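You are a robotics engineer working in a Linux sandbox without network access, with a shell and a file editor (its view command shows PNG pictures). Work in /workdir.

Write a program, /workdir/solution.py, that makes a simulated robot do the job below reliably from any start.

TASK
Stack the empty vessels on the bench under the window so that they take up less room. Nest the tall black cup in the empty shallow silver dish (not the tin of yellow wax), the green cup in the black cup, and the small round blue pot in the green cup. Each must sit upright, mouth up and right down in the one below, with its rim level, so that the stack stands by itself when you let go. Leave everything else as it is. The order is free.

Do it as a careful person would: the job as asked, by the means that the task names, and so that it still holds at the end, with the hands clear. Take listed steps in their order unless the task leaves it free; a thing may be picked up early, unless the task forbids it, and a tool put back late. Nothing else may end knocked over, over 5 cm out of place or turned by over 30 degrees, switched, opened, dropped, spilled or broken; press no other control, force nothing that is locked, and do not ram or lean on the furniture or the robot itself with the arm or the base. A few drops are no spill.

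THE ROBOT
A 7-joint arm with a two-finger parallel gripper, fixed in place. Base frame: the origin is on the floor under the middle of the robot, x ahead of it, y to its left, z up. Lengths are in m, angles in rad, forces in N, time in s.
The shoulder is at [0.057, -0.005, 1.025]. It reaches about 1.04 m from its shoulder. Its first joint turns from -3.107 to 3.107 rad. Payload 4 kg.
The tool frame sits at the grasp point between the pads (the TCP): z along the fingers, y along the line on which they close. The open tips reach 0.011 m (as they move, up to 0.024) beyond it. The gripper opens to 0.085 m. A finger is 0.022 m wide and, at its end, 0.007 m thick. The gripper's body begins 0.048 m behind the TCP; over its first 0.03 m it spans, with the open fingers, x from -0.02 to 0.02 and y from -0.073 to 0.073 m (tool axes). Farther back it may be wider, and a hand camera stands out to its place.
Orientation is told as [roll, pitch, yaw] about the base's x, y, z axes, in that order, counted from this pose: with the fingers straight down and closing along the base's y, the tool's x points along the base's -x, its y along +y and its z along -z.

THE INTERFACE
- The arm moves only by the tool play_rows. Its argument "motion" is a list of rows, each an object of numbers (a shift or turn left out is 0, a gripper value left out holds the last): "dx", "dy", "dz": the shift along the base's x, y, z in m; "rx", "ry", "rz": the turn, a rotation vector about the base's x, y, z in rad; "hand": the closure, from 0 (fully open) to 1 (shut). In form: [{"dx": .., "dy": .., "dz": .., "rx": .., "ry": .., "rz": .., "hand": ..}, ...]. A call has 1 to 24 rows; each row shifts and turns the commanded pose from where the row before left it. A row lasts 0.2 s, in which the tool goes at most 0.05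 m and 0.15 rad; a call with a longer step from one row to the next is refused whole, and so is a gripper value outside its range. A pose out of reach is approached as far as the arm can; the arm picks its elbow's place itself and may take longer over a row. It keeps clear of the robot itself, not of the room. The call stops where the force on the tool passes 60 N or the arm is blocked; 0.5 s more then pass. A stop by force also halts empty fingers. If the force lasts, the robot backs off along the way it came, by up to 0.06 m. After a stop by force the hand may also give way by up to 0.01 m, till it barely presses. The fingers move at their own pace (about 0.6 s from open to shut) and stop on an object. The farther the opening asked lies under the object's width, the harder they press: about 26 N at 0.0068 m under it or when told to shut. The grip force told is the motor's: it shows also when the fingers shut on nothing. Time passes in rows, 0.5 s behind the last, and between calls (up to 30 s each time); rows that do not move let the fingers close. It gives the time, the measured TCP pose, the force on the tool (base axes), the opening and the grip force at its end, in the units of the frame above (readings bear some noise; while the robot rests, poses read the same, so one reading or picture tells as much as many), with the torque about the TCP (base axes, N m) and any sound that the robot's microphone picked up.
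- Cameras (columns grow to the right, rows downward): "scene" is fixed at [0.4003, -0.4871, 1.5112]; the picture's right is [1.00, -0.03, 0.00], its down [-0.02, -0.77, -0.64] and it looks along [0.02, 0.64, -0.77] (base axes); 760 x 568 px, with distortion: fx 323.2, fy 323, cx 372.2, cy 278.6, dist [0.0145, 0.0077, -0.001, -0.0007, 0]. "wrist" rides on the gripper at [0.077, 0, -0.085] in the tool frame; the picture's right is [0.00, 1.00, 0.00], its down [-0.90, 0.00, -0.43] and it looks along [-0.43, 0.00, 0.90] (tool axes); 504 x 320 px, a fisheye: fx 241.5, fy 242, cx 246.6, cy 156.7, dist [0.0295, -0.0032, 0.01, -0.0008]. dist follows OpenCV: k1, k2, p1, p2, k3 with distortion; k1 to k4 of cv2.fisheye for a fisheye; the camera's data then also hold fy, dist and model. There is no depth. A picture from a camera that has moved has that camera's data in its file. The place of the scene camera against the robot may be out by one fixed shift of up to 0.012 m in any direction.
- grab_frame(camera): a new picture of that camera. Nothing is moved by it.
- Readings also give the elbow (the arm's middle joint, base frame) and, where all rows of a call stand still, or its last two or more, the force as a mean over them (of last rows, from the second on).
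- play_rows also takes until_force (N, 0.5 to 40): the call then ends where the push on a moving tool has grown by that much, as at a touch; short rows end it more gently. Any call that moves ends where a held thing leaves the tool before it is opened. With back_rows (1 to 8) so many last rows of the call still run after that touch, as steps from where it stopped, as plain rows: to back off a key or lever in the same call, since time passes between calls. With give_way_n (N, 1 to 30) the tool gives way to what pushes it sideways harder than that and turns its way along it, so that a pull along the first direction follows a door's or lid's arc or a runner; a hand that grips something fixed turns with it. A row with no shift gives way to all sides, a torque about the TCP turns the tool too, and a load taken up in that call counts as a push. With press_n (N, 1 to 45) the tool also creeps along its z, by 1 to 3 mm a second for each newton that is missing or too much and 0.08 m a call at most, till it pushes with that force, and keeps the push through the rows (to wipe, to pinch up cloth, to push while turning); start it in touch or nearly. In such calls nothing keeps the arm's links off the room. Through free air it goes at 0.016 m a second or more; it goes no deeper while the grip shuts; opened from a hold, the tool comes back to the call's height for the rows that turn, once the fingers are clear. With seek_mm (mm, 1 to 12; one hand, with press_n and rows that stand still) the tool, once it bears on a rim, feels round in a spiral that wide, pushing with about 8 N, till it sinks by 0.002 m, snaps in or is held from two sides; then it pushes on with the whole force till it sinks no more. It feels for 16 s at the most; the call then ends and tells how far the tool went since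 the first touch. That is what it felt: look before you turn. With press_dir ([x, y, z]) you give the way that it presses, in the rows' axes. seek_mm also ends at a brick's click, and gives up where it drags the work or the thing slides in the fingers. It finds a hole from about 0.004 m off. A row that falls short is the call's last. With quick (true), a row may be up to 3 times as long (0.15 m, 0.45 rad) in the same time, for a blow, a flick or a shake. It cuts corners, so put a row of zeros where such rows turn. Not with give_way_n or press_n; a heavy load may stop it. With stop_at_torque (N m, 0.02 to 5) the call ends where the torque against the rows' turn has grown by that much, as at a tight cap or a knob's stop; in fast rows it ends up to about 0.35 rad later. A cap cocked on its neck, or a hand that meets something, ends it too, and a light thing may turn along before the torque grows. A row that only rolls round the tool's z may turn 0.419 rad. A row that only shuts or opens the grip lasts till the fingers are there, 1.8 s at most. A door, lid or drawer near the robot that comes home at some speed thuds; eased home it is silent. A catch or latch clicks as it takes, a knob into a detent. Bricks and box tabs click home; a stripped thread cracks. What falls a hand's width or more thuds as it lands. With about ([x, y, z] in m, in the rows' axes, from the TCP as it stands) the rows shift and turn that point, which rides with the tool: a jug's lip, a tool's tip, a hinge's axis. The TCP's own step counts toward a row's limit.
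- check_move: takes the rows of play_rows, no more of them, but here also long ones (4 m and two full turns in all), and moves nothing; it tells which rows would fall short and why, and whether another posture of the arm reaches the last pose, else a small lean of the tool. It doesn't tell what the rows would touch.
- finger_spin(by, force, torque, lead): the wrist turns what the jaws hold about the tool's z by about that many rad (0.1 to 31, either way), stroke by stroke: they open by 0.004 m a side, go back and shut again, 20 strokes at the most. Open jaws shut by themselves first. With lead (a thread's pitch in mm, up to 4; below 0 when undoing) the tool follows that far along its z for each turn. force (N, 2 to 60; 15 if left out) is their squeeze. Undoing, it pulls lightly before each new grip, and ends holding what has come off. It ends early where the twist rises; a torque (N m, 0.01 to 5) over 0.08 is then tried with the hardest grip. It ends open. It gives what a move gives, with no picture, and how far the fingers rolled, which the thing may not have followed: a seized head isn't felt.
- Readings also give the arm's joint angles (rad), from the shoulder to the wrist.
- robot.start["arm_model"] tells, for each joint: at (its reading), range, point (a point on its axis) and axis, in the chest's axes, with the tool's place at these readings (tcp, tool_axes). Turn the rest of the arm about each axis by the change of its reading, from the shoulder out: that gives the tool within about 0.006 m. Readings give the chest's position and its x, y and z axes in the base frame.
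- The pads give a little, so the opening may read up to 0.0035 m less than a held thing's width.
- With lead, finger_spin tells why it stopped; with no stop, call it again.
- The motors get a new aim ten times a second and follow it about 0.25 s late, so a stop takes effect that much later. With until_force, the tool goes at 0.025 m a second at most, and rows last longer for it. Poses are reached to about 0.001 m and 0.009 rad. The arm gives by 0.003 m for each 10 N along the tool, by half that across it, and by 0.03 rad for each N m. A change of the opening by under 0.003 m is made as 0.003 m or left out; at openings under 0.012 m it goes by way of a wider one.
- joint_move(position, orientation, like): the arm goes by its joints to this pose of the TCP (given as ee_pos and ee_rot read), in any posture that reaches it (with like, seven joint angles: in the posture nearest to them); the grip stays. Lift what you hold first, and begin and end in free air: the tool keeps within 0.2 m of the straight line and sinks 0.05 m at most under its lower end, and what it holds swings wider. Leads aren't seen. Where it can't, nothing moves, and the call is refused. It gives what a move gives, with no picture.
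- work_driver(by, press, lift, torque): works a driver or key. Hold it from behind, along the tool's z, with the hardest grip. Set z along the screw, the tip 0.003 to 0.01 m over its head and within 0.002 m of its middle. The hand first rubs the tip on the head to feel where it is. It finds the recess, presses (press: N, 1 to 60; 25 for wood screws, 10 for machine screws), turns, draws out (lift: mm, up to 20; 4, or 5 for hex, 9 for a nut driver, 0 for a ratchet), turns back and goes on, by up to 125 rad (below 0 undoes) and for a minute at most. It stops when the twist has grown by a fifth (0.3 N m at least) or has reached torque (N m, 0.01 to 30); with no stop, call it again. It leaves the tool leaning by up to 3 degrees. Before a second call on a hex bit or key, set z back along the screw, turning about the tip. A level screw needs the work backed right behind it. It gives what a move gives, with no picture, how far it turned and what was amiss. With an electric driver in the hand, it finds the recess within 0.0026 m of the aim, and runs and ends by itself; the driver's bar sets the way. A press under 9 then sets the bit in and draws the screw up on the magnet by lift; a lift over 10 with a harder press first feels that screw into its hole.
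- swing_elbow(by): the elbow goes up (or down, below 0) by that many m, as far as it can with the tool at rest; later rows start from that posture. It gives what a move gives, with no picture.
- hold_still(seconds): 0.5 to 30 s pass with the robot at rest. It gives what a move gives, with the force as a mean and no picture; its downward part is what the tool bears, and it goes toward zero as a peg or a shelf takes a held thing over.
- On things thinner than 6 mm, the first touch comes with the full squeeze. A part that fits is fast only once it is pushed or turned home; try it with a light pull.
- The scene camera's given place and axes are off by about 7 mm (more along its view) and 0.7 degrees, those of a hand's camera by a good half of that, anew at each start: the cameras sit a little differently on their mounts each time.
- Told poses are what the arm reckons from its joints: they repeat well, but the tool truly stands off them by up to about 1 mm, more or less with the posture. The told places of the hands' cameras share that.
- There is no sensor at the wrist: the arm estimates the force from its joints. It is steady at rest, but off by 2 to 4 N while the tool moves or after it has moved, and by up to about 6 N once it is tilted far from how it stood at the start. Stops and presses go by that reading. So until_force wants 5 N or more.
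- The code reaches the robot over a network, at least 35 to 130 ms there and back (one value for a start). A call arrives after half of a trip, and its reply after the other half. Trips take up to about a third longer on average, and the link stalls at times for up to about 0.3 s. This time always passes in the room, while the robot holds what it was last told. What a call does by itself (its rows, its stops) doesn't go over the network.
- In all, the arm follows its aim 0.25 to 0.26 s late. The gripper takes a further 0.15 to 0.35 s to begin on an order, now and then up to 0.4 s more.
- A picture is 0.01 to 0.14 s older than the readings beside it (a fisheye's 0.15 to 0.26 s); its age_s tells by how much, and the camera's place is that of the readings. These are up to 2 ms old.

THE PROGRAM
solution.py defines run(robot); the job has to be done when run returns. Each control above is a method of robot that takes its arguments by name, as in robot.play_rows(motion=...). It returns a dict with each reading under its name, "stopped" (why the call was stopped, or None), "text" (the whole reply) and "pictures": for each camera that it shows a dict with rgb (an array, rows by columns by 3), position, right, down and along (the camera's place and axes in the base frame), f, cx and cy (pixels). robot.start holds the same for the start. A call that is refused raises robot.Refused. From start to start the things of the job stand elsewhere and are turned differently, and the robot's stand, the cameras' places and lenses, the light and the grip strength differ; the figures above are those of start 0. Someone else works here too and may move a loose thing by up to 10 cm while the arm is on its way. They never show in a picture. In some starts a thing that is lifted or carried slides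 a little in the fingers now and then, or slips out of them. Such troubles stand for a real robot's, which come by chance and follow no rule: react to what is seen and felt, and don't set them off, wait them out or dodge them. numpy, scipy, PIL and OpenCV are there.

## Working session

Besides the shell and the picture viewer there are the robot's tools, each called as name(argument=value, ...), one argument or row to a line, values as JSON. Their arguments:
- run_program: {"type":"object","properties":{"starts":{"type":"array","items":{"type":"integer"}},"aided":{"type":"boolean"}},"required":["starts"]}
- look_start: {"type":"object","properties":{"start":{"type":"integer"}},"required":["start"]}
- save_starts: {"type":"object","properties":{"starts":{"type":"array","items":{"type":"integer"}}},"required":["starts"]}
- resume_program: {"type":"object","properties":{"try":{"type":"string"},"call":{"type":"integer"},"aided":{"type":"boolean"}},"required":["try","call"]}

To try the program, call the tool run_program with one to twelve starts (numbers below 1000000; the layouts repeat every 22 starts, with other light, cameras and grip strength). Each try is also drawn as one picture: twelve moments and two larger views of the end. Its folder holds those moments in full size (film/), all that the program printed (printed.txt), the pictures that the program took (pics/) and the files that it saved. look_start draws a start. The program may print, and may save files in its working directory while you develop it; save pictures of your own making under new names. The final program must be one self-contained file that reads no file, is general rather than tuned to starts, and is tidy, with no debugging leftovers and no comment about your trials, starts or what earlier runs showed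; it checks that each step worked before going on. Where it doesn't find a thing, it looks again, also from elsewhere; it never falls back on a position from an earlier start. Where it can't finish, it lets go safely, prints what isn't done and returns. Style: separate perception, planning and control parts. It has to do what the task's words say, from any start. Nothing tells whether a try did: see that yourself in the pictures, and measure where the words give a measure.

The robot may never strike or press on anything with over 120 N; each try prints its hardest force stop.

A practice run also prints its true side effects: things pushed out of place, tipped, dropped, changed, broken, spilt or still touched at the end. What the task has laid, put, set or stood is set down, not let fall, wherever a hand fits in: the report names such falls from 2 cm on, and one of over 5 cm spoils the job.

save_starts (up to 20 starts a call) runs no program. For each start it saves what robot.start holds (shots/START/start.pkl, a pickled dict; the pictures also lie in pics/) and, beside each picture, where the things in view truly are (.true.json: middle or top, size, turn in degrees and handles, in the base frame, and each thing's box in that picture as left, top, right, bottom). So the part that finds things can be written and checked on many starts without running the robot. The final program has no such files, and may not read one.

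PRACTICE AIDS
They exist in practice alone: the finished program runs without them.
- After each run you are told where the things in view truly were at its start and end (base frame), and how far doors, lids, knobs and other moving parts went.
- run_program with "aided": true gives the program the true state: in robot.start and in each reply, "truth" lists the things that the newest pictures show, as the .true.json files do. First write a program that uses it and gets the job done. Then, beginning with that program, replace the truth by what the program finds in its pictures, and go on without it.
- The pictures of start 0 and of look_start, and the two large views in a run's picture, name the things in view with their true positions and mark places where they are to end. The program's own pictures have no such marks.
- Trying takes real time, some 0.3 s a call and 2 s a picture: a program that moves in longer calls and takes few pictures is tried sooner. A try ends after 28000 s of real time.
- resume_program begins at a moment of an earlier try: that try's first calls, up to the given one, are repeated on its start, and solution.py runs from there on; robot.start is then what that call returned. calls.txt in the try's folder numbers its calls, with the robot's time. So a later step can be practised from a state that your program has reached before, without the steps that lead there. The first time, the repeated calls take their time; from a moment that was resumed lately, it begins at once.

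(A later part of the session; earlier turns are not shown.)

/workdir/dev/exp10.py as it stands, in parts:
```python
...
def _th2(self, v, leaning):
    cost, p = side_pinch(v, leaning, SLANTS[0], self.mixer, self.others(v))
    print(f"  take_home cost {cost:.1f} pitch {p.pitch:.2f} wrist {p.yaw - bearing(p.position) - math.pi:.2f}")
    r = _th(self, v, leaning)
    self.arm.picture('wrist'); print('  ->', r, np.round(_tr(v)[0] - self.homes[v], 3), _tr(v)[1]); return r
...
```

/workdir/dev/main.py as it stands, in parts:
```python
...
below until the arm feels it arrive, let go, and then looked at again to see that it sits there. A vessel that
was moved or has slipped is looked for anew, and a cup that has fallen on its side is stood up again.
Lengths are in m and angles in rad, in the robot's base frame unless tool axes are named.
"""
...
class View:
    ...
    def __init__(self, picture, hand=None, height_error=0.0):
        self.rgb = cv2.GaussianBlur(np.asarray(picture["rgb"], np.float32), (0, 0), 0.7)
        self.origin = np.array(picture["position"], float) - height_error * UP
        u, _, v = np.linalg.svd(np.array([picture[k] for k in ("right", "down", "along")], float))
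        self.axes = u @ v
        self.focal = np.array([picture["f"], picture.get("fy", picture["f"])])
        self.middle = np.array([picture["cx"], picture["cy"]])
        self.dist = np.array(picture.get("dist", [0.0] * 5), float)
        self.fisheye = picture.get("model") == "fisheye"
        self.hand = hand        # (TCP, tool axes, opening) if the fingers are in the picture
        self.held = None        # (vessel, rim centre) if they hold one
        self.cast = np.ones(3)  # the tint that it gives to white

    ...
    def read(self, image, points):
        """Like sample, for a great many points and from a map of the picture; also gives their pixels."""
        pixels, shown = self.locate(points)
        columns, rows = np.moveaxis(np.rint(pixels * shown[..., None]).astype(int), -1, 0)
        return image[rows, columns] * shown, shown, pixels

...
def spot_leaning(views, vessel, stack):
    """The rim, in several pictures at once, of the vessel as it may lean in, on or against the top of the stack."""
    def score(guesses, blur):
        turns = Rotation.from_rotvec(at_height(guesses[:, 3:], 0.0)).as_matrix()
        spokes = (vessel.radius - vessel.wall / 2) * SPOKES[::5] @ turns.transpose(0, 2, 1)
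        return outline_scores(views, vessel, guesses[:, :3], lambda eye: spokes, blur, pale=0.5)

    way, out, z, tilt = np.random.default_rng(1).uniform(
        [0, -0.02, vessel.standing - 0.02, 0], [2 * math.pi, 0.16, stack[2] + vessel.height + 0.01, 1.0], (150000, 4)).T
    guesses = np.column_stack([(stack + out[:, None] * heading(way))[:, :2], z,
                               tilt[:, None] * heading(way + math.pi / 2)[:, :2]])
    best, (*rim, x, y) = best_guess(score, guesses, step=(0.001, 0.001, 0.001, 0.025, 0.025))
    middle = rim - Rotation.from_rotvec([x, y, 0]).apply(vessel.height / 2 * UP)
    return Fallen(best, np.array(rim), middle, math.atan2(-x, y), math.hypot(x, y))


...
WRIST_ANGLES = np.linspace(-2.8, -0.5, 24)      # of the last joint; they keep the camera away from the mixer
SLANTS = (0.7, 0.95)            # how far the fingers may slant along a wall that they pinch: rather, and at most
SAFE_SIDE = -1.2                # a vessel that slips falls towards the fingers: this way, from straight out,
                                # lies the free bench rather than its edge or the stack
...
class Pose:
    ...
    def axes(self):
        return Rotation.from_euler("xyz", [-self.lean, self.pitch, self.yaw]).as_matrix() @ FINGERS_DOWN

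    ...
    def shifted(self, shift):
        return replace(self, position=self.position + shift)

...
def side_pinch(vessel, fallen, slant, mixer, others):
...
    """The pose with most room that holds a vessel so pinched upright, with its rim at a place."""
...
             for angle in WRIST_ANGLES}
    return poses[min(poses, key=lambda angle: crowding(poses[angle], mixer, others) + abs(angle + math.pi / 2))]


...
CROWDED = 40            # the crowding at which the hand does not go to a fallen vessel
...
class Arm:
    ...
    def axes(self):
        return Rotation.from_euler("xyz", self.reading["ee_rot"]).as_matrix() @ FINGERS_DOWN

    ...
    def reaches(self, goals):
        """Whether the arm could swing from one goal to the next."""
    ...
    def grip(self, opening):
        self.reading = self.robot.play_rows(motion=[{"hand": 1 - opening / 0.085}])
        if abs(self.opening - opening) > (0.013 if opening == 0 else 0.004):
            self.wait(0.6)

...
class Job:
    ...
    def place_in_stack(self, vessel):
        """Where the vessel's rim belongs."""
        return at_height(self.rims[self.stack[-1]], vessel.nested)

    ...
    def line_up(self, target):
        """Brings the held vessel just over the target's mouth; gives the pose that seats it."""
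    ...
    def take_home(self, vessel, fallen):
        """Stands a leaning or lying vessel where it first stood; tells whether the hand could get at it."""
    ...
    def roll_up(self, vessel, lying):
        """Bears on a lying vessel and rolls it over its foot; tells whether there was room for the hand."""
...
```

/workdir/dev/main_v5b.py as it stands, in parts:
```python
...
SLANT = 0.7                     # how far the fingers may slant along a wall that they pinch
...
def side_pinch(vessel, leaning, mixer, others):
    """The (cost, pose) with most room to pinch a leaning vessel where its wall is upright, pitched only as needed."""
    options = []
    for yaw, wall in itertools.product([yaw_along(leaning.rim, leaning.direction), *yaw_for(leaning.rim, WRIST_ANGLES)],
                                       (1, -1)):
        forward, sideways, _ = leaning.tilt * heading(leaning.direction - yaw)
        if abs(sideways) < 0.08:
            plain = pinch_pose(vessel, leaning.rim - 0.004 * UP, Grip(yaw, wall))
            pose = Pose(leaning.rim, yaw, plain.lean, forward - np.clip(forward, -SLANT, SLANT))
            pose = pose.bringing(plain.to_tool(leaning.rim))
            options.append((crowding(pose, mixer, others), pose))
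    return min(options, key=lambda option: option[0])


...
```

```bash
cd /workdir && sed -n 420,800p dev/main.py
```

```text
HAND_SPHERES = np.array([       # x, y, z in tool axes, and radius: fingers, links, body, cameras, wrist
    (0, 0.022, 0.008, 0.015), (0, -0.022, 0.008, 0.015), (0, 0.04, -0.04, 0.03), (0, -0.04, -0.04, 0.03),
    (0, 0, -0.09, 0.05), (0.077, 0, -0.095, 0.03), (0.06, 0, -0.2, 0.05), (0, 0, -0.305, 0.05)])


@dataclass(frozen=True)
class Pose:
    """The tool pointing down, turned by yaw, leaning about its x as a tapered wall does, and pitched about its y."""
    position: np.ndarray
    yaw: float
    lean: float = 0.0
    pitch: float = 0.0

    @property
    def angles(self):
        return self.yaw, self.lean, self.pitch

    @property
    def axes(self):
        return Rotation.from_euler("xyz", [-self.lean, self.pitch, self.yaw]).as_matrix() @ FINGERS_DOWN

    def at_height(self, z):
        return replace(self, position=at_height(self.position, z))

    def shifted(self, shift):
        return replace(self, position=self.position + shift)

    def to_tool(self, point):
        return (point - self.position) @ self.axes

    def bringing(self, hold):
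        """Shifted so that a point, given in tool axes, takes the place of the TCP."""
        return self.shifted(-self.axes @ hold)

    def turned(self, angle, about):
        """Turned about the upright line through a point."""
        lever = Rotation.from_rotvec(angle * UP).apply(self.position - about)
        return replace(self, position=about + lever, yaw=self.yaw + angle)


@dataclass(frozen=True)
class Grip:
    """The tool's yaw, and which of the two walls on the fingers' line they take: +1 or -1 along the tool's y."""
    yaw: float
    wall: int

    @property
    def side(self):
        """The direction from the vessel's middle to the fingers."""
        return self.wall * heading(self.yaw + math.pi / 2)


def yaw_for(point, wrist_angle):
    return bearing(point) + wrist_angle + math.pi


def yaw_along(point, direction):
    """The yaw that lays the tool's x along a line."""
    return yaw_for(point, (direction - bearing(point) + 3.0) % math.pi - 3.0)


def ring_pose(direction, z=RING_Z, wrist_angle=-math.pi / 2):
    position = at_height(SHOULDER, z) + RING * heading(direction)
    return Pose(position, yaw_for(position, wrist_angle))


def pinch_pose(vessel, rim, grip):
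    """The pose with one finger on either side of the wall of a vessel whose rim's centre is given."""
    pose = Pose(rim, grip.yaw, grip.wall * vessel.taper)
    radius = vessel.radius - vessel.wall - vessel.taper * vessel.bite
    return pose.shifted(radius * grip.side - vessel.bite * UP - FINGER_TIP * pose.axes[:, 2])


def look_pose(vessel, rim, grip):
    """A pose over the pinch from which the hand's camera shows the whole rim."""
    return pinch_pose(vessel, rim, grip).at_height(max(rim[2] + 0.11, BENCH_Z + 0.18))


def crowding(pose, mixer, others):
    """Grows as the hand and forearm come too near to the mixer, to the other vessels or to full stretch."""
    centres = pose.position + HAND_SPHERES[:, :3] @ pose.axes.T
    stretch = max(np.linalg.norm(centres[-1] - SHOULDER) - WRIST_REACH, 0)
    forearm = centres[-1] - np.outer([0.08, 0.16], heading(bearing(centres[-1])))
    centres, radii = np.vstack([centres, forearm]), np.append(HAND_SPHERES[:, 3], [0.05, 0.05])
    lacking = [0.05 + radii - mixer.distance(centres)]
    for vessel, rim in others.items():
        gap = np.hypot(np.maximum(apart(centres, rim) - vessel.radius, 0), np.maximum(centres[:, 2] - rim[2], 0))
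        lacking.append(0.02 + radii - gap)
    return float(np.sum((np.maximum(lacking, 0) / 0.01) ** 2) + (stretch / 0.003) ** 2)


def best_grip(vessel, rim, wall, mixer, others, lugs=None, failed=()):
    """The (cost, grip) with most room for the hand, on the safe side, off the lugs and unlike those that failed."""
    others = {v: r for v, r in others.items() if apart(r, rim) > 0.04}
    options = []
    for wrist_angle in WRIST_ANGLES:
        grip = Grip(yaw_for(rim, wrist_angle), wall)
        cost = (crowding(pinch_pose(vessel, rim, grip), mixer, others)
                + crowding(look_pose(vessel, rim + 0.01 * UP, grip), mixer, {})
                + 2 - 2 * grip.side @ heading(bearing(rim) + SAFE_SIDE)
                + 2 * sum(grip.side @ other.side > 0.92 for other in failed))
        if lugs is not None and abs(grip.side @ heading(lugs)) > math.cos(0.85):
            cost += 100
        options.append((cost, grip))
    return min(options, key=lambda option: option[0])


def swing(start, goal, tuck):
    """Poses along a swing round the shoulder, drawn in by tuck on the way."""
    ends = [(apart(p.position, SHOULDER), bearing(p.position), p.position[2], *p.angles) for p in (start, goal)]
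    poses = []
    for share in np.linspace(0, 1, 30):
        reach, direction, z, *angles = np.array(ends).T @ [1 - share, share]
        reach = max(reach - tuck * math.sin(math.pi * share) ** 0.6, min(reach, RING - 0.02))
        poses.append(Pose(at_height(SHOULDER, z) + reach * heading(direction), *angles))
    return poses


def clear_height(pose, others, load):
    """The lowest height of the TCP at which the hand and its load pass over what is below or near them."""
    parts = [(sphere[:3], sphere[3], sphere[3]) for sphere in HAND_SPHERES]
    if load:
        vessel, hold = load
        parts.append((hold, vessel.radius, vessel.height))
    heights = []
    for place, radius, hang in parts:
        offset = pose.axes @ place
        tops = [rim[2] for v, rim in others.items() if apart(pose.position + offset, rim) < radius + v.radius + 0.04]
        heights.append(max([CLUTTER_Z, *tops]) + 0.02 + hang - offset[2])
    return max(heights)


def route(start, goal, mixer, others, load=None):
    """The shortest way round the mixer, no higher than it has to be, so that nothing can fall far.

    The load is the held vessel with the centre of its rim in tool axes.
    """
    def lengths(poses):
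        positions = np.array([p.position for p in poses])
        return np.append(0, np.cumsum(apart(positions[1:], positions[:-1])))

    def cost(poses):
        return np.mean([crowding(p, mixer, {}) for p in poses]) + 5 * lengths(poses)[-1]

    way = min((swing(start, goal, tuck) for tuck in np.arange(0, 0.2, 0.015)), key=cost)
    lowest = min(start.position[2], goal.position[2])
    needs = np.array([max(clear_height(p, others, load), lowest) for p in way])
    needs[[0, -1]] = np.maximum(needs[[0, -1]], [start.position[2], goal.position[2]])
    along = lengths(way)
    heights = (needs - 2.5 * np.abs(along[:, None] - along)).max(1)
    return [p.at_height(z) for p, z in zip(way, heights)] + [goal]


def within_reach(pose):
    """The pose, drawn in towards the shoulder as far as the arm needs."""
    wrist = pose.position + pose.axes @ HAND_SPHERES[-1, :3]
    excess = apart(wrist, SHOULDER) - math.sqrt(WRIST_REACH ** 2 - (wrist[2] - SHOULDER[2]) ** 2)
    return pose.shifted(-max(excess, 0) * heading(bearing(wrist)))


def overhead_pose(point):
    """A pose from which the hand's camera looks down on a point, past the fingers."""
    yaw = yaw_for(point, -math.pi / 2)
    return within_reach(Pose(point + 0.15 * UP + 0.035 * heading(yaw), yaw))


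def over_foot(vessel, lying):
    """The pose in which the parted finger tips straddle a lying vessel beside its foot, and its lowest edge."""
    along = heading(lying.direction)
    pivot = at_height(lying.middle - (vessel.height / 2 - vessel.taper * vessel.foot_radius) * along, BENCH_Z)
    position = pivot + 0.006 * along + (2 * vessel.foot_radius + 0.014) * UP
    return Pose(position, yaw_along(pivot, lying.direction)), pivot


def tipping_arc(pose, pivot, along):
    """Poses that roll a lying vessel, on which the finger tips bear, over the lowest edge of its foot."""
    corner = 0.011 * along - 0.021 * UP     # where they touch it, from the TCP
    lever, axis = pose.position + corner - pivot, np.cross(along, UP)
    return [replace(pose, position=pivot + Rotation.from_rotvec(angle * axis).apply(lever) - corner)
            for angle in np.linspace(0.1, 1.0, 10)]


def side_pinch(vessel, fallen, slant, mixer, others):
    """The (cost, pose) with most room to pinch a fallen vessel where its wall is upright, pitched only as needed."""
    options = []
    for yaw, wall in itertools.product([yaw_along(fallen.rim, fallen.direction), *yaw_for(fallen.rim, WRIST_ANGLES)],
                                       (1, -1)):
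        forward, sideways, _ = fallen.tilt * heading(fallen.direction - yaw)
        if abs(sideways) < 0.08:
            plain = pinch_pose(vessel, fallen.rim - 0.004 * UP, Grip(yaw, wall))
            pose = Pose(fallen.rim, yaw, plain.lean, forward - np.clip(forward, -slant, slant))
            pose = pose.bringing(plain.to_tool(fallen.rim))
            options.append((crowding(pose, mixer, others), pose))
    return min(options, key=lambda option: option[0])


def righting_pose(fallen, pinch, rim, mixer, others):
    """The pose with most room that holds a vessel so pinched upright, with its rim at a place."""
    pitch = pinch.pitch - fallen.tilt * math.cos(fallen.direction - pinch.yaw)
    poses = {angle: Pose(rim, yaw_for(rim, angle), pinch.lean, pitch).bringing(pinch.to_tool(fallen.rim))
             for angle in WRIST_ANGLES}
    return poses[min(poses, key=lambda angle: crowding(poses[angle], mixer, others) + abs(angle + math.pi / 2))]


# --------------------------------------------------------------------------------------------- control

OPENING = 0.03          # wide enough to straddle a wall, narrow enough to enter the pot
STRADDLE = 0.05         # the opening at which the finger tips keep a lying cup from rolling aside
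CLEAR, SURE, FALLEN, FAINT, LIKELY = 0.75, 0.66, 0.6, 0.5, 0.33     # scores of rims and outlines
CROWDED = 40            # the crowding at which the hand does not go to a fallen vessel
WITHIN = 0.03           # rims that are seen closer together than this are one over the other
ROUNDS = 20


class Setback(Exception):
    """A step went wrong in a way that trying it again may mend."""


class Stuck(Exception):
    """The job can't go on."""


def as_row(shift, turn):
    return dict(zip(("dx", "dy", "dz", "rx", "ry", "rz"), map(float, [*shift, *turn])))


class Arm:
    """Moves the tool through poses and keeps the newest reading."""

    def __init__(self, robot):
        self.robot, self.reading = robot, robot.start

    @property
    def position(self):
        return np.array(self.reading["ee_pos"], float)

    @property
    def axes(self):
        return Rotation.from_euler("xyz", self.reading["ee_rot"]).as_matrix() @ FINGERS_DOWN

    @property
    def opening(self):
        return self.reading["finger_gap"]

    @property
    def wrist_angle(self):
        return self.reading["joint angles"][6]

    @property
    def pose(self):
        """The present pose, with the yaw counted on as the last joint has turned."""
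        roll, pitch, yaw = self.reading["ee_rot"]
        expected = yaw_for(self.position, self.wrist_angle)
        return Pose(self.position, expected + math.remainder(yaw - expected, 2 * math.pi), -roll, pitch)

    @property
    def pinching(self):
        return 0.0012 < self.opening < 0.013

    def follow(self, poses, step=0.035, opening=None, slack=0.08, **guards):
        """Goes through the poses at an even pace, to within the slack; gives why it was stopped, or None."""
        knots = np.array([[*p.position, *p.angles] for p in [self.pose, *poses]])
        changes = np.diff(knots, axis=0)
        effort = np.maximum(np.linalg.norm(changes[:, :3], axis=1) / step,
                            np.linalg.norm(changes[:, 3:], axis=1) / 0.125)
        progress = np.append(0, np.cumsum(effort + 1e-9))
        marks = np.linspace(0, progress[-1], math.ceil(progress[-1]) + 1)[1:]
        aims = np.array([np.interp(marks, progress, column) for column in knots.T]).T
        position, axes = self.position, self.axes
        for first in range(0, len(aims), 24):
            rows = []
            for aim in aims[first:first + 24]:
                pose = Pose(aim[:3], *aim[3:])
                turn = Rotation.from_matrix(pose.axes @ axes.T).as_rotvec()
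                turn *= min(1.0, 0.149 / (np.linalg.norm(turn) + 1e-9))
                row = as_row(pose.position - position, turn)
                rows.append(row if opening is None else {**row, "hand": 1 - opening / 0.085})
                position, axes = pose.position, Rotation.from_rotvec(turn).as_matrix() @ axes
            self.reading = self.robot.play_rows(motion=rows, **guards)
            if self.reading["stopped"]:
                break
            if np.linalg.norm(self.position - position) > slack:
                raise Setback("the arm fell short")
        return self.reading["stopped"]

    def move(self, poses, **options):
        """Goes through free air."""
        stopped = self.follow(poses, **options)
        if stopped:
            raise Setback(stopped)

    def feel(self, pose):
        """Goes slowly towards a pose; tells whether something was touched on the way."""
        return self.follow([pose], step=0.008, slack=0.008, until_force=6) is not None

    def reaches(self, goals):
        """Whether the arm could swing from one goal to the next."""
        poses = [self.pose]
        for goal in goals:
            poses += swing(poses[-1], goal, 0.0)[5::6]
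        rows = [as_row(b.position - a.position, Rotation.from_matrix(b.axes @ a.axes.T).as_rotvec())
                for a, b in zip(poses, poses[1:])]
        return "every row is in reach" in self.robot.check_move(motion=rows)["text"]

    def go_by_joints(self, pose):
        """Goes to a pose on the ring, into the posture with least twist in the upper arm, if the arm can."""
        direction = bearing(pose.position)
        with contextlib.suppress(self.robot.Refused):
            self.reading = self.robot.joint_move(
                position=pose.position.tolist(), orientation=[0.0, 0.0, math.remainder(pose.yaw, 2 * math.pi)],
                like=[direction, 0.0, 0.0, 1.3, 0.0, 1.84, pose.yaw - direction - math.pi])

    def untwist(self):
        """Takes the twist out of the upper arm, so that no joint runs into its limit."""
        if abs(self.reading["joint angles"][2]) > 0.4:
            self.go_by_joints(self.pose)

    def bear(self, force):
        """Presses along the fingers on what they touch."""
        self.reading = self.robot.play_rows(motion=[{}] * 4, press_n=force)

    def grip(self, opening):
        self.reading = self.robot.play_rows(motion=[{"hand": 1 - opening / 0.085}])
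        if abs(self.opening - opening) > (0.013 if opening == 0 else 0.004):
            self.wait(0.6)

    def wait(self, seconds):
        self.reading = self.robot.hold_still(seconds=seconds)

    def picture(self, camera):
        return self.robot.grab_frame(camera=camera)["pictures"][camera]


class Job:
    """Looks, picks, places and checks, and keeps what is known of the bench."""

    def __init__(self, robot):
        self.arm = Arm(robot)
        self.mixer = MixerMap()
        self.stack = [DISH]         # what is nested so far, from the bottom
        self.rims = {}              # vessel: the centre of its rim, as last seen
        self.measured = {}          # vessel: the close picture that gave its rim, while that still holds
        self.height_errors = []     # how much too high the hand's camera has seen standing rims
        self.cast = None            # that camera's tint, from its first picture
        self.tried = []             # the grips tried since one last held
        self.homes = {}             # vessel: where its rim was when it was first picked
        self.astray = 0             # the tries left at righting a vessel that has slipped out near the stack
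        self.held = None            # the vessel in the fingers
        self.hold = None            # the centre of its rim, in tool axes
        self.put_back = None        # the pose that sets it down again
        self.wall = None            # which wall was pinched

    # Looking

    @property
    def height_error(self):
        return float(np.median(self.height_errors)) if self.height_errors else 0.0

    @property
    def held_rim(self):
        return self.arm.position + self.arm.axes @ self.hold

    def view(self):
        """A new picture from the hand's camera."""
        arm = self.arm
        view = View(arm.picture("wrist"), (arm.position, arm.axes, arm.opening), self.height_error)
        if self.cast is None:
            self.cast = view.colour_cast()
        view.cast = self.cast
        return view

    def heights(self, vessel):
        """The heights at which the vessel's rim may be: where it was last seen or left, or on the bench."""
        last = self.rims[vessel][2] if vessel in self.rims else vessel.standing
        return [last, vessel.standing] if last > vessel.standing + 0.008 else [last]

    def survey(self, wanted, misses=()):
        """Finds vessels roughly: where the fixed camera suggests, or else along the whole bench.

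        Misses are places where a close look has shown nothing; they count for less.
        """
```

```bash
cd /workdir && sed -n 800,1183p dev/main.py
```

```text
        """
        grid = level_grid(*AREA)
        worth = (apart(grid, SHOULDER) > 0.22) & (apart(grid, SHOULDER) < 0.74)
        for place in misses:
            worth = worth * np.where(apart(grid, place) < 0.04, 0.7, 1.0)
        scene = View(self.arm.picture("scene"))
        hints, directions = {}, []
        for vessel in wanted:
            for z in self.heights(vessel):
                scores = rim_map(scene, vessel, grid, z) * worth
                hints[vessel, z] = ndimage.maximum_filter(scores, round(0.07 / CELL))
                directions.append(bearing(peak(scores, grid, z)[1]))
        for first, last in (np.clip([min(directions), max(directions) + 0.1], *BEARINGS), BEARINGS):
            views = self.sweep(first, last)
            clear = best_rims(views, hints, grid, worth, CLEAR)
            self.rims.update(clear)
            missing = [vessel for vessel in wanted if vessel not in clear]
            if not missing:
                return
        faint = best_rims(views, hints, grid, worth, FAINT)
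        for vessel in missing:
            if vessel in self.rims and self.stand_up(vessel, views):
                continue
            if vessel not in faint:
                raise Stuck(f"can't find the {vessel.label}")
            self.rims[vessel] = faint[vessel]

    def sweep(self, first, last):
        """Takes pictures along the ring between two bearings, and maps the mixer from them."""
        arm, views = self.arm, []
        try:
            self.travel(ring_pose(first, arm.position[2], arm.wrist_angle))
        except Setback as setback:
            if "robot's body" not in str(setback):
                raise
            arm.go_by_joints(ring_pose(first, RING_Z, arm.wrist_angle))
        for direction in np.linspace(first, last, math.ceil((last - first) / 0.36) + 1):
            self.travel(ring_pose(direction))
            views.append(self.view())
            self.mixer.add(views[-1])
        if last > FREE_BEARING:
            self.travel(ring_pose(FREE_BEARING))
        arm.untwist()
        return views

    def glance(self, vessel, least=SURE):
        """Looks for the vessel round where it was; keeps what was seen and tells whether it could be measured."""
        view, expected = self.view(), self.rims[vessel]
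        sightings = [spot_rim(view, vessel, at_height(expected, z), 0.13) for z in self.heights(vessel)]
        score, rough = sightings[0]
        if score < SURE or apart(rough, expected) > 0.025:
            score, rough = max(sightings, key=lambda sighting: sighting[0])
        if score < LIKELY:
            return False
        self.rims[vessel] = rough
        rim = fit_rim(view, vessel, rough, unknowns=2 if vessel is DISH else 3)
        if max(score, spot_rim(view, vessel, rim, 0.004)[0]) < least:
            return False
        if rough[2] == vessel.standing and rim[2] - vessel.standing < (0.012 if self.height_errors else 0.02):
            if vessel in (BLACK, GREEN):    # their rims tell their distance best
                self.height_errors.append(self.height_error + rim[2] - vessel.standing)
            rim[2] = vessel.standing
        self.rims[vessel], self.measured[vessel] = at_height(rim, max(rim[2], vessel.standing)), view
        return True

    def inspect(self, vessel):
        """Measures the vessel from above; follows it if it was moved, and searches anew if it is gone."""
        misses = []
        while True:
            for _ in range(4):
                expected = self.rims[vessel]
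                self.travel(within_reach(look_pose(vessel, expected, self.choose_grip(vessel))))
                measured = self.glance(vessel)
                if np.linalg.norm(self.rims[vessel] - expected) < 0.02:
                    break
            if not measured:
                self.travel(overhead_pose(self.rims[vessel]))
            if measured or self.glance(vessel):
                return
            if len(misses) == 3:
                raise Stuck(f"can't make out the {vessel.label}")
            misses.append(self.rims[vessel])
            self.survey([vessel], misses)

    def check_hold(self):
        """Measures how the held vessel hangs; gives the picture, in which it then masks what lies behind."""
        vessel, view = self.held, self.view()
        if not self.arm.pinching:
            raise Setback(f"the {vessel.label} slipped out")
        score, rim = spot_rim(view, vessel, self.held_rim, 0.014, least_shown=0.4, by_colour=False)
        if score < FAINT:
            raise Setback(f"the {vessel.label} hangs askew")
        rim = fit_rim(view, vessel, rim)
        self.hold = (rim - self.arm.position) @ self.arm.axes
        view.held = (vessel, rim)
        return view

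    def sits_in(self, vessel, target):
        """Whether the vessel, whose level rim was just measured, stands right down in the target."""
        view, rim = self.measured[vessel], self.rims[vessel]
        if apart(rim, self.rims[target]) > WITHIN or not -0.012 < rim[2] - vessel.nested < vessel.play:
            return False
        if target is not DISH:
            return True
        view.held = (vessel, rim)   # the dish's floor is too thin to tell by height: its rim must show round the foot
        return spot_rim(view, DISH, at_height(rim, DISH.standing), 0.01, least_shown=0.25, by_colour=False)[0] >= LIKELY

    def sunk(self, vessel, rim):
        """Whether a rim is so deep in the stack that the fingers can't take its wall."""
        stack = self.rims[self.stack[-1]]
        return apart(rim, stack) < WITHIN and rim[2] < self.stack[-1].nested + vessel.bite

    # Moving

    def others(self, vessel):
        return {v: rim for v, rim in self.rims.items() if v is not vessel}

    def place_in_stack(self, vessel):
        """Where the vessel's rim belongs."""
        return at_height(self.rims[self.stack[-1]], vessel.nested)

    def choose_grip(self, vessel, lugs=None):
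        """The best grip where the vessel stands, on a wall that also suits the stack if it has yet to go there."""
        def option(wall):
            cost, grip = best_grip(vessel, self.rims[vessel], wall, self.mixer, self.others(vessel), lugs, self.tried)
            if vessel not in self.stack:
                cost += self.grip_over_stack(vessel, wall)[0]
            return cost, grip
        return min(option(1), option(-1), key=lambda entry: entry[0])[1]

    def grip_over_stack(self, vessel, wall):
        return best_grip(vessel, self.place_in_stack(vessel), wall, self.mixer, self.others(vessel))

    def travel(self, goal):
        load = (self.held, self.hold) if self.held else None
        way = route(self.arm.pose, goal, self.mixer, self.others(self.held), load)
        self.arm.move(way, step=0.028 if load else 0.04, opening=None if load else OPENING)

    def take(self, vessel, rim, pinch, put_back):
        """Feels its way into the pinch and shuts the fingers on the wall."""
        arm = self.arm
        if arm.feel(pinch) and arm.position[2] > pinch.position[2] + 0.003:
            raise Setback(f"the fingers met the rim of the {vessel.label}")
        arm.grip(0.0)
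        if not arm.pinching:
            raise Setback(f"the fingers missed the {vessel.label}")
        self.held, self.hold, self.put_back = vessel, (rim - arm.position) @ arm.axes, put_back

    def pick(self, vessel):
        """Pinches the vessel's wall and lifts it a little."""
        arm, rim = self.arm, self.rims[vessel]
        grip = self.choose_grip(vessel, lug_direction(self.measured[vessel], vessel, rim) if vessel.lugs else None)
        self.tried.append(grip)
        pinch = pinch_pose(vessel, rim, grip)
        arm.move([look_pose(vessel, rim, grip), pinch.shifted(-0.05 * pinch.axes[:, 2])])
        if not self.glance(vessel, FAINT) or apart(self.rims[vessel], rim) > 0.02:
            raise Setback(f"the {vessel.label} is not where it was")
        pinch = pinch_pose(vessel, self.rims[vessel], grip)
        arm.move([pinch.shifted(-(vessel.bite + 0.012) * pinch.axes[:, 2])])
        self.take(vessel, self.rims[vessel], pinch, put_back=pinch)
        self.wall = grip.wall
        self.homes.setdefault(vessel, rim)
        arm.move([pinch.shifted(0.02 * UP)], step=0.012)
        self.check_hold()
        if FINGER_TIP - self.hold[2] < 0.005:
            raise Setback(f"the {vessel.label} slid to the finger tips")
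        self.tried.clear()

    def holding_pose(self, rim, grip):
        """The pose that brings the held vessel's rim there, upright."""
        return Pose(rim, grip.yaw, grip.wall * self.held.taper).bringing(self.hold)

    def line_up(self, target):
        """Brings the held vessel just over the target's mouth; gives the pose that seats it."""
        vessel, expected = self.held, at_height(self.rims[target], target.nested)
        _, grip = self.grip_over_stack(vessel, self.wall)
        self.travel(self.holding_pose(expected + (vessel.height + 0.022) * UP, grip))
        view = self.check_hold()
        score, rim = spot_rim(view, target, expected, 0.012, least_shown=0.3, by_colour=False)
        if score < FAINT:
            self.measured.clear()
            raise Setback(f"the {target.label} is not where it was")
        rim = fit_rim(view, target, rim, unknowns=2)
        self.rims[target] = (rim + expected) / 2 if apart(rim, expected) < 0.005 else rim
        return self.holding_pose(self.place_in_stack(vessel) - vessel.aside * grip.side, grip)

    def place(self, target):
        """Lowers the held vessel into the target until it bears, and lets go."""
        arm, vessel = self.arm, self.held
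        for _ in range(3):
            seated = self.line_up(target)
            above = seated.at_height(arm.position[2])
            arm.move([above])
            touched = arm.feel(seated.shifted(-0.015 * UP))
            if not arm.pinching:
                raise Setback(f"the {vessel.label} slipped out")
            if touched and arm.position[2] - seated.position[2] < vessel.play:
                break
            arm.move([above], step=0.015)
        else:
            self.measured.clear()
            raise Setback(f"the {vessel.label} does not go into the {target.label}")
        if vessel.twist:
            self.settle(vessel, arm.pose.shifted(0.004 * UP), self.rims[target])
        self.let_go(vessel, self.place_in_stack(vessel))

    def settle(self, vessel, pose, rim):
        """Twists the vessel down until the fingers, at a pose just over the rim below, no longer find its wall."""
        arm = self.arm
        for _ in range(7):
            arm.grip(vessel.release)
            arm.move([pose])
            arm.grip(0.0)
            if not arm.pinching:
                return
            arm.move([p.shifted(0.003 * UP) for p in (pose, pose.turned(vessel.twist, rim))], step=0.003)
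        raise Setback(f"the {vessel.label} does not go right down")

    def work_down(self, vessel):
        """Settles a vessel that seems to stand proud in the stack."""
        arm, seated = self.arm, at_height(self.rims[vessel], vessel.nested)
        pose = pinch_pose(vessel, seated + (vessel.bite + 0.004) * UP, self.choose_grip(vessel))
        arm.move([pose.shifted(0.03 * UP)])
        if arm.feel(pose):
            raise Setback(f"the fingers met the rim of the {vessel.label}")
        self.settle(vessel, pose, seated)
        self.let_go(vessel, seated)

    def let_go(self, vessel, rim):
        """Opens the fingers a little and draws them out upwards; the vessel's rim is then expected there."""
        arm = self.arm
        arm.grip(vessel.release)
        self.held, self.rims[vessel] = None, rim
        arm.move([arm.pose.at_height(max(arm.position[2] + 0.03, rim[2] + 0.09))], step=0.02)

    def stand_up(self, vessel, views):
        """Rights the vessel if it lies on its side near where it was; tells whether it was found so and could be."""
        lying = spot_lying(views, vessel, self.rims[vessel], 0.3)
        if lying.score < LIKELY or not 0.25 < apart(lying.middle, SHOULDER) < 0.72:
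            return False
        self.travel(overhead_pose(lying.middle))
        view = self.view()
        upright, _ = spot_rim(view, vessel, at_height(lying.middle, vessel.standing), 0.04)
        lying = spot_lying([view], vessel, lying.middle, 0.06)
        if upright >= CLEAR or lying.score < FALLEN:
            return False
        return vessel in self.homes and self.take_home(vessel, lying) or self.roll_up(vessel, lying)

    def right(self, vessel):
        """Takes the vessel back to where it stood if it leans in or against the stack, or stands on top of it."""
        arm, stack = self.arm, self.rims[self.stack[-1]]
        _, grip = self.grip_over_stack(vessel, self.wall)
        above = within_reach(look_pose(vessel, stack + vessel.height * UP, grip))
        arm.move([within_reach(arm.pose.at_height(above.position[2]))])
        self.travel(above)
        views = [self.view(), *self.sweep(bearing(stack) - 0.25, bearing(stack))]
        leaning = spot_leaning(views, vessel, stack)
        on_top = leaning.rim[2] > vessel.nested + vessel.play + 0.008
        if leaning.score >= FALLEN and (on_top or leaning.tilt > 0.25) and not self.sunk(vessel, leaning.rim):
            self.take_home(vessel, leaning)
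            self.measured.clear()

    def take_home(self, vessel, fallen):
        """Stands a leaning or lying vessel where it first stood; tells whether the hand could get at it."""
        others = self.others(vessel)
        for slant in SLANTS:
            cost, pinch = side_pinch(vessel, fallen, slant, self.mixer, others)
            approach = pinch.shifted(-0.055 * pinch.axes[:, 2])
            put_back = righting_pose(fallen, pinch, self.homes[vessel], self.mixer, others)
            if cost <= CROWDED and self.arm.reaches([approach, pinch, put_back]):
                break
        else:
            return False
        self.rims[vessel] = fallen.rim + vessel.radius * math.sin(fallen.tilt) * UP
        self.travel(approach)
        self.take(vessel, fallen.rim, pinch, put_back)
        self.arm.move([pinch.shifted(0.03 * UP)], step=0.01)
        self.set_down()
        return True

    def roll_up(self, vessel, lying):
        """Bears on a lying vessel and rolls it over its foot; tells whether there was room for the hand."""
        arm, along = self.arm, heading(lying.direction)
        pose, pivot = over_foot(vessel, lying)
        way = tipping_arc(pose, pivot, along)
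        way.append(way[-1].shifted(-0.05 * along))
        if max(crowding(p, self.mixer, self.others(vessel)) for p in way) > CROWDED:
            return False
        self.rims[vessel] = at_height(pivot - vessel.foot_radius * along, vessel.standing)
        arm.move([pose.at_height(arm.position[2]), pose.shifted(0.02 * UP)], opening=STRADDLE)
        if arm.feel(pose.shifted(-0.012 * UP)):
            arm.bear(10)
            arm.move(tipping_arc(arm.pose, pivot, along), step=0.003, press_n=10)
            arm.feel(way[-1])
        arm.move([arm.pose.at_height(BENCH_Z + 0.2)], step=0.02)
        return True

    def set_down(self):
        arm, vessel = self.arm, self.held
        if apart(arm.position, self.put_back.position) > 0.01:
            self.travel(self.put_back.shifted(0.02 * UP))
        arm.feel(self.put_back.shifted(-0.008 * UP))
        self.let_go(vessel, self.resting_place(vessel))

    def recover(self):
        """Ends with an empty hand above the bench; a vessel that is still held is set down where it stood."""
        arm, vessel = self.arm, self.held
        if vessel is None:
            arm.grip(OPENING)
            arm.move([arm.pose.at_height(max(arm.position[2], BENCH_Z + 0.18))], step=0.02)
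        elif arm.pinching:
            self.set_down()
        else:
            self.astray = 3 if apart(self.held_rim, self.place_in_stack(vessel)) < 0.13 else 0
            self.let_go(vessel, self.resting_place(vessel))
            arm.wait(1.0)

    def resting_place(self, vessel):
        """Where the rim comes to rest if the vessel leaves the fingers here: in the stack or on the bench."""
        rim, nested = self.held_rim, self.place_in_stack(vessel)
        return nested if apart(rim, nested) < WITHIN else at_height(rim, vessel.standing)

    # The job

    def check_stack(self):
        """Measures the top of the stack, which may have been moved as a whole or knocked apart."""
        *lower, top = self.stack
        self.inspect(top)
        before = dict(self.rims)
        self.rims.update({v: at_height(self.rims[top], self.rims[v][2]) for v in lower})
        if lower and not self.sits_in(top, lower[-1]):
            self.stack, self.rims, self.measured = lower, before, {}

    def advance(self):
        """Takes the next step: counts the next vessel as nested if it is seen to be, and else puts it in."""
        target, vessel = self.stack[-1], VESSELS[len(self.stack)]
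        if self.astray:
            self.astray -= 1
            self.right(vessel)
            self.astray = 0
        if target not in self.measured:
            return self.check_stack()
        self.inspect(vessel)
        rim = self.rims[vessel]
        if self.sits_in(vessel, target):
            if vessel.twist and rim[2] > vessel.nested + 0.004:
                self.work_down(vessel)
            self.stack.append(vessel)
        elif self.sunk(vessel, rim):
            raise Stuck(f"the {vessel.label} sits askew where the fingers can't take it again")
        else:
            self.pick(vessel)
            self.place(target)

    def do(self):
        for _ in range(ROUNDS):
            try:
                if len(self.rims) < len(VESSELS):
                    self.survey(VESSELS)
                self.advance()
            except Setback as setback:
                print(f"Trying again: {setback}.")
                self.recover()
            if len(self.stack) == len(VESSELS):
                return
        raise Stuck("too many setbacks")

    def withdraw(self):
        self.recover()
        self.travel(ring_pose(bearing(self.arm.position), self.arm.position[2], self.arm.wrist_angle))


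def run(robot):
    job = Job(robot)
    try:
        job.do()
    except (Stuck, Setback, robot.Refused) as trouble:
        print(f"Stopping: {trouble}.")
    try:
        job.withdraw()
    except (Setback, robot.Refused) as trouble:
        print(f"The hand could not withdraw: {trouble}.")
    for target, vessel in zip(VESSELS, VESSELS[1:]):
        print(f"{'Done' if vessel in job.stack else 'Not done'}: the {vessel.label} in the {target.label}.")
```

```bash
cd /workdir && cp dev/main.py dev/main_v5pre.py && python3 - <<'E'
import re
p='dev/main.py'
s=open(p).read()
def rep(a,b):
    global s
    assert s.count(a)==1,(a,s.count(a))
    s=s.replace(a,b)
rep('''was moved or has slipped is looked for anew, and a cup that has fallen on its side is stood up again.
''','''was moved or has slipped is looked for anew, and one that leans on the stack or lies on its side is stood up again.
''')
rep('''SLANTS = (0.7, 0.95)            # how far the fingers may slant along a wall that they pinch: rather, and at most
''','''SLANT = 0.95                    # how far the fingers may slant along a wall that they pinch
''')
rep('def side_pinch(vessel, fallen, slant, mixer, others):','def side_pinch(vessel, fallen, mixer, others):')
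rep('np.clip(forward, -slant, slant)','np.clip(forward, -SLANT, SLANT)')
rep('''        for slant in SLANTS:
            cost, pinch = side_pinch(vessel, fallen, slant, self.mixer, others)
            approach = pinch.shifted(-0.055 * pinch.axes[:, 2])
            put_back = righting_pose(fallen, pinch, self.homes[vessel], self.mixer, others)
            if cost <= CROWDED and self.arm.reaches([approach, pinch, put_back]):
                break
        else:
            return False
''','''        cost, pinch = side_pinch(vessel, fallen, self.mixer, others)
        approach = pinch.shifted(-0.055 * pinch.axes[:, 2])
        put_back = righting_pose(fallen, pinch, self.homes[vessel], self.mixer, others)
        if cost > CROWDED or not self.arm.reaches([approach, pinch, put_back]):
            return False
''')
rep('''return vessel in self.homes and self.take_home(vessel, lying) or self.roll_up(vessel, lying)''',
    '''return (vessel in self.homes and self.take_home(vessel, lying)) or self.roll_up(vessel, lying)''')
rep('''    def line_up(self, target):
        """Brings the held vessel just over the target's mouth; gives the pose that seats it."""''',
'''    def line_up(self, target, aside):
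        """Brings the held vessel just over the target's mouth; gives the pose that seats it, so far off the middle."""''')
rep('self.place_in_stack(vessel) - vessel.aside * grip.side','self.place_in_stack(vessel) - aside * grip.side')
rep('''        for _ in range(3):
            seated = self.line_up(target)
''','''        for sag in (0.0, 0.003, 0.006):     # a vessel that sags in the pinch has its foot towards the fingers
            seated = self.line_up(target, vessel.aside + sag)
''')
rep('''        self.held = None        # (vessel, rim centre) if they hold one
''','''        self.held = None        # (vessel, rim centre) of one that hides what lies behind it
''')
rep('''    way, out, z, tilt = np.random.default_rng(1).uniform(
        [0, -0.02, vessel.standing - 0.02, 0], [2 * math.pi, 0.16, stack[2] + vessel.height + 0.01, 1.0], (150000, 4)).T
''','''    low, high = [0, -0.02, vessel.standing - 0.02, 0], [2 * math.pi, 0.16, stack[2] + vessel.height + 0.01, 1.0]
    way, out, z, tilt = np.random.default_rng(1).uniform(low, high, (150000, 4)).T
''')
open(p,'w').write(s)
E
sed -i 's/SLANTS\[0\], //; s/SLANTS\[0\]/SLANT/' dev/exp10.py; grep -n "SLANT\|side_pinch" dev/exp10.py dev/wrap.py dev/exp9.py; grep -n "line_up" dev/wrap.py dev/exp9.py dev/exp10.py
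awk 'length>120{print FILENAME": "FNR": "length}' dev/main.py; python3 -m pyflakes dev/main.py 2>&1 | head; python3 -c "import ast;ast.parse(open('dev/main.py').read())"
python3 - <<'E'
import re,collections
s=open('/workdir/dev/main.py').read()
names=re.findall(r'^\s*(?:def|class) (\w+)',s,re.M)+re.findall(r'\b([A-Z][A-Z_]+)\b',s)
print([n for n in set(names) if len(re.findall(r'\b'+n+r'\b',s))<2])
E
```

```text
dev/exp10.py:29:    cost, p = side_pinch(v, leaning, self.mixer, self.others(v))
python3.13: No module named pyflakes
['INTER_LINEAR']
```

```bash
cd /workdir && cp dev/main.py solution.py && cp dev/main.py dev/main_v5.py && python3 -c "import solution"
```

```text
(no output)
```

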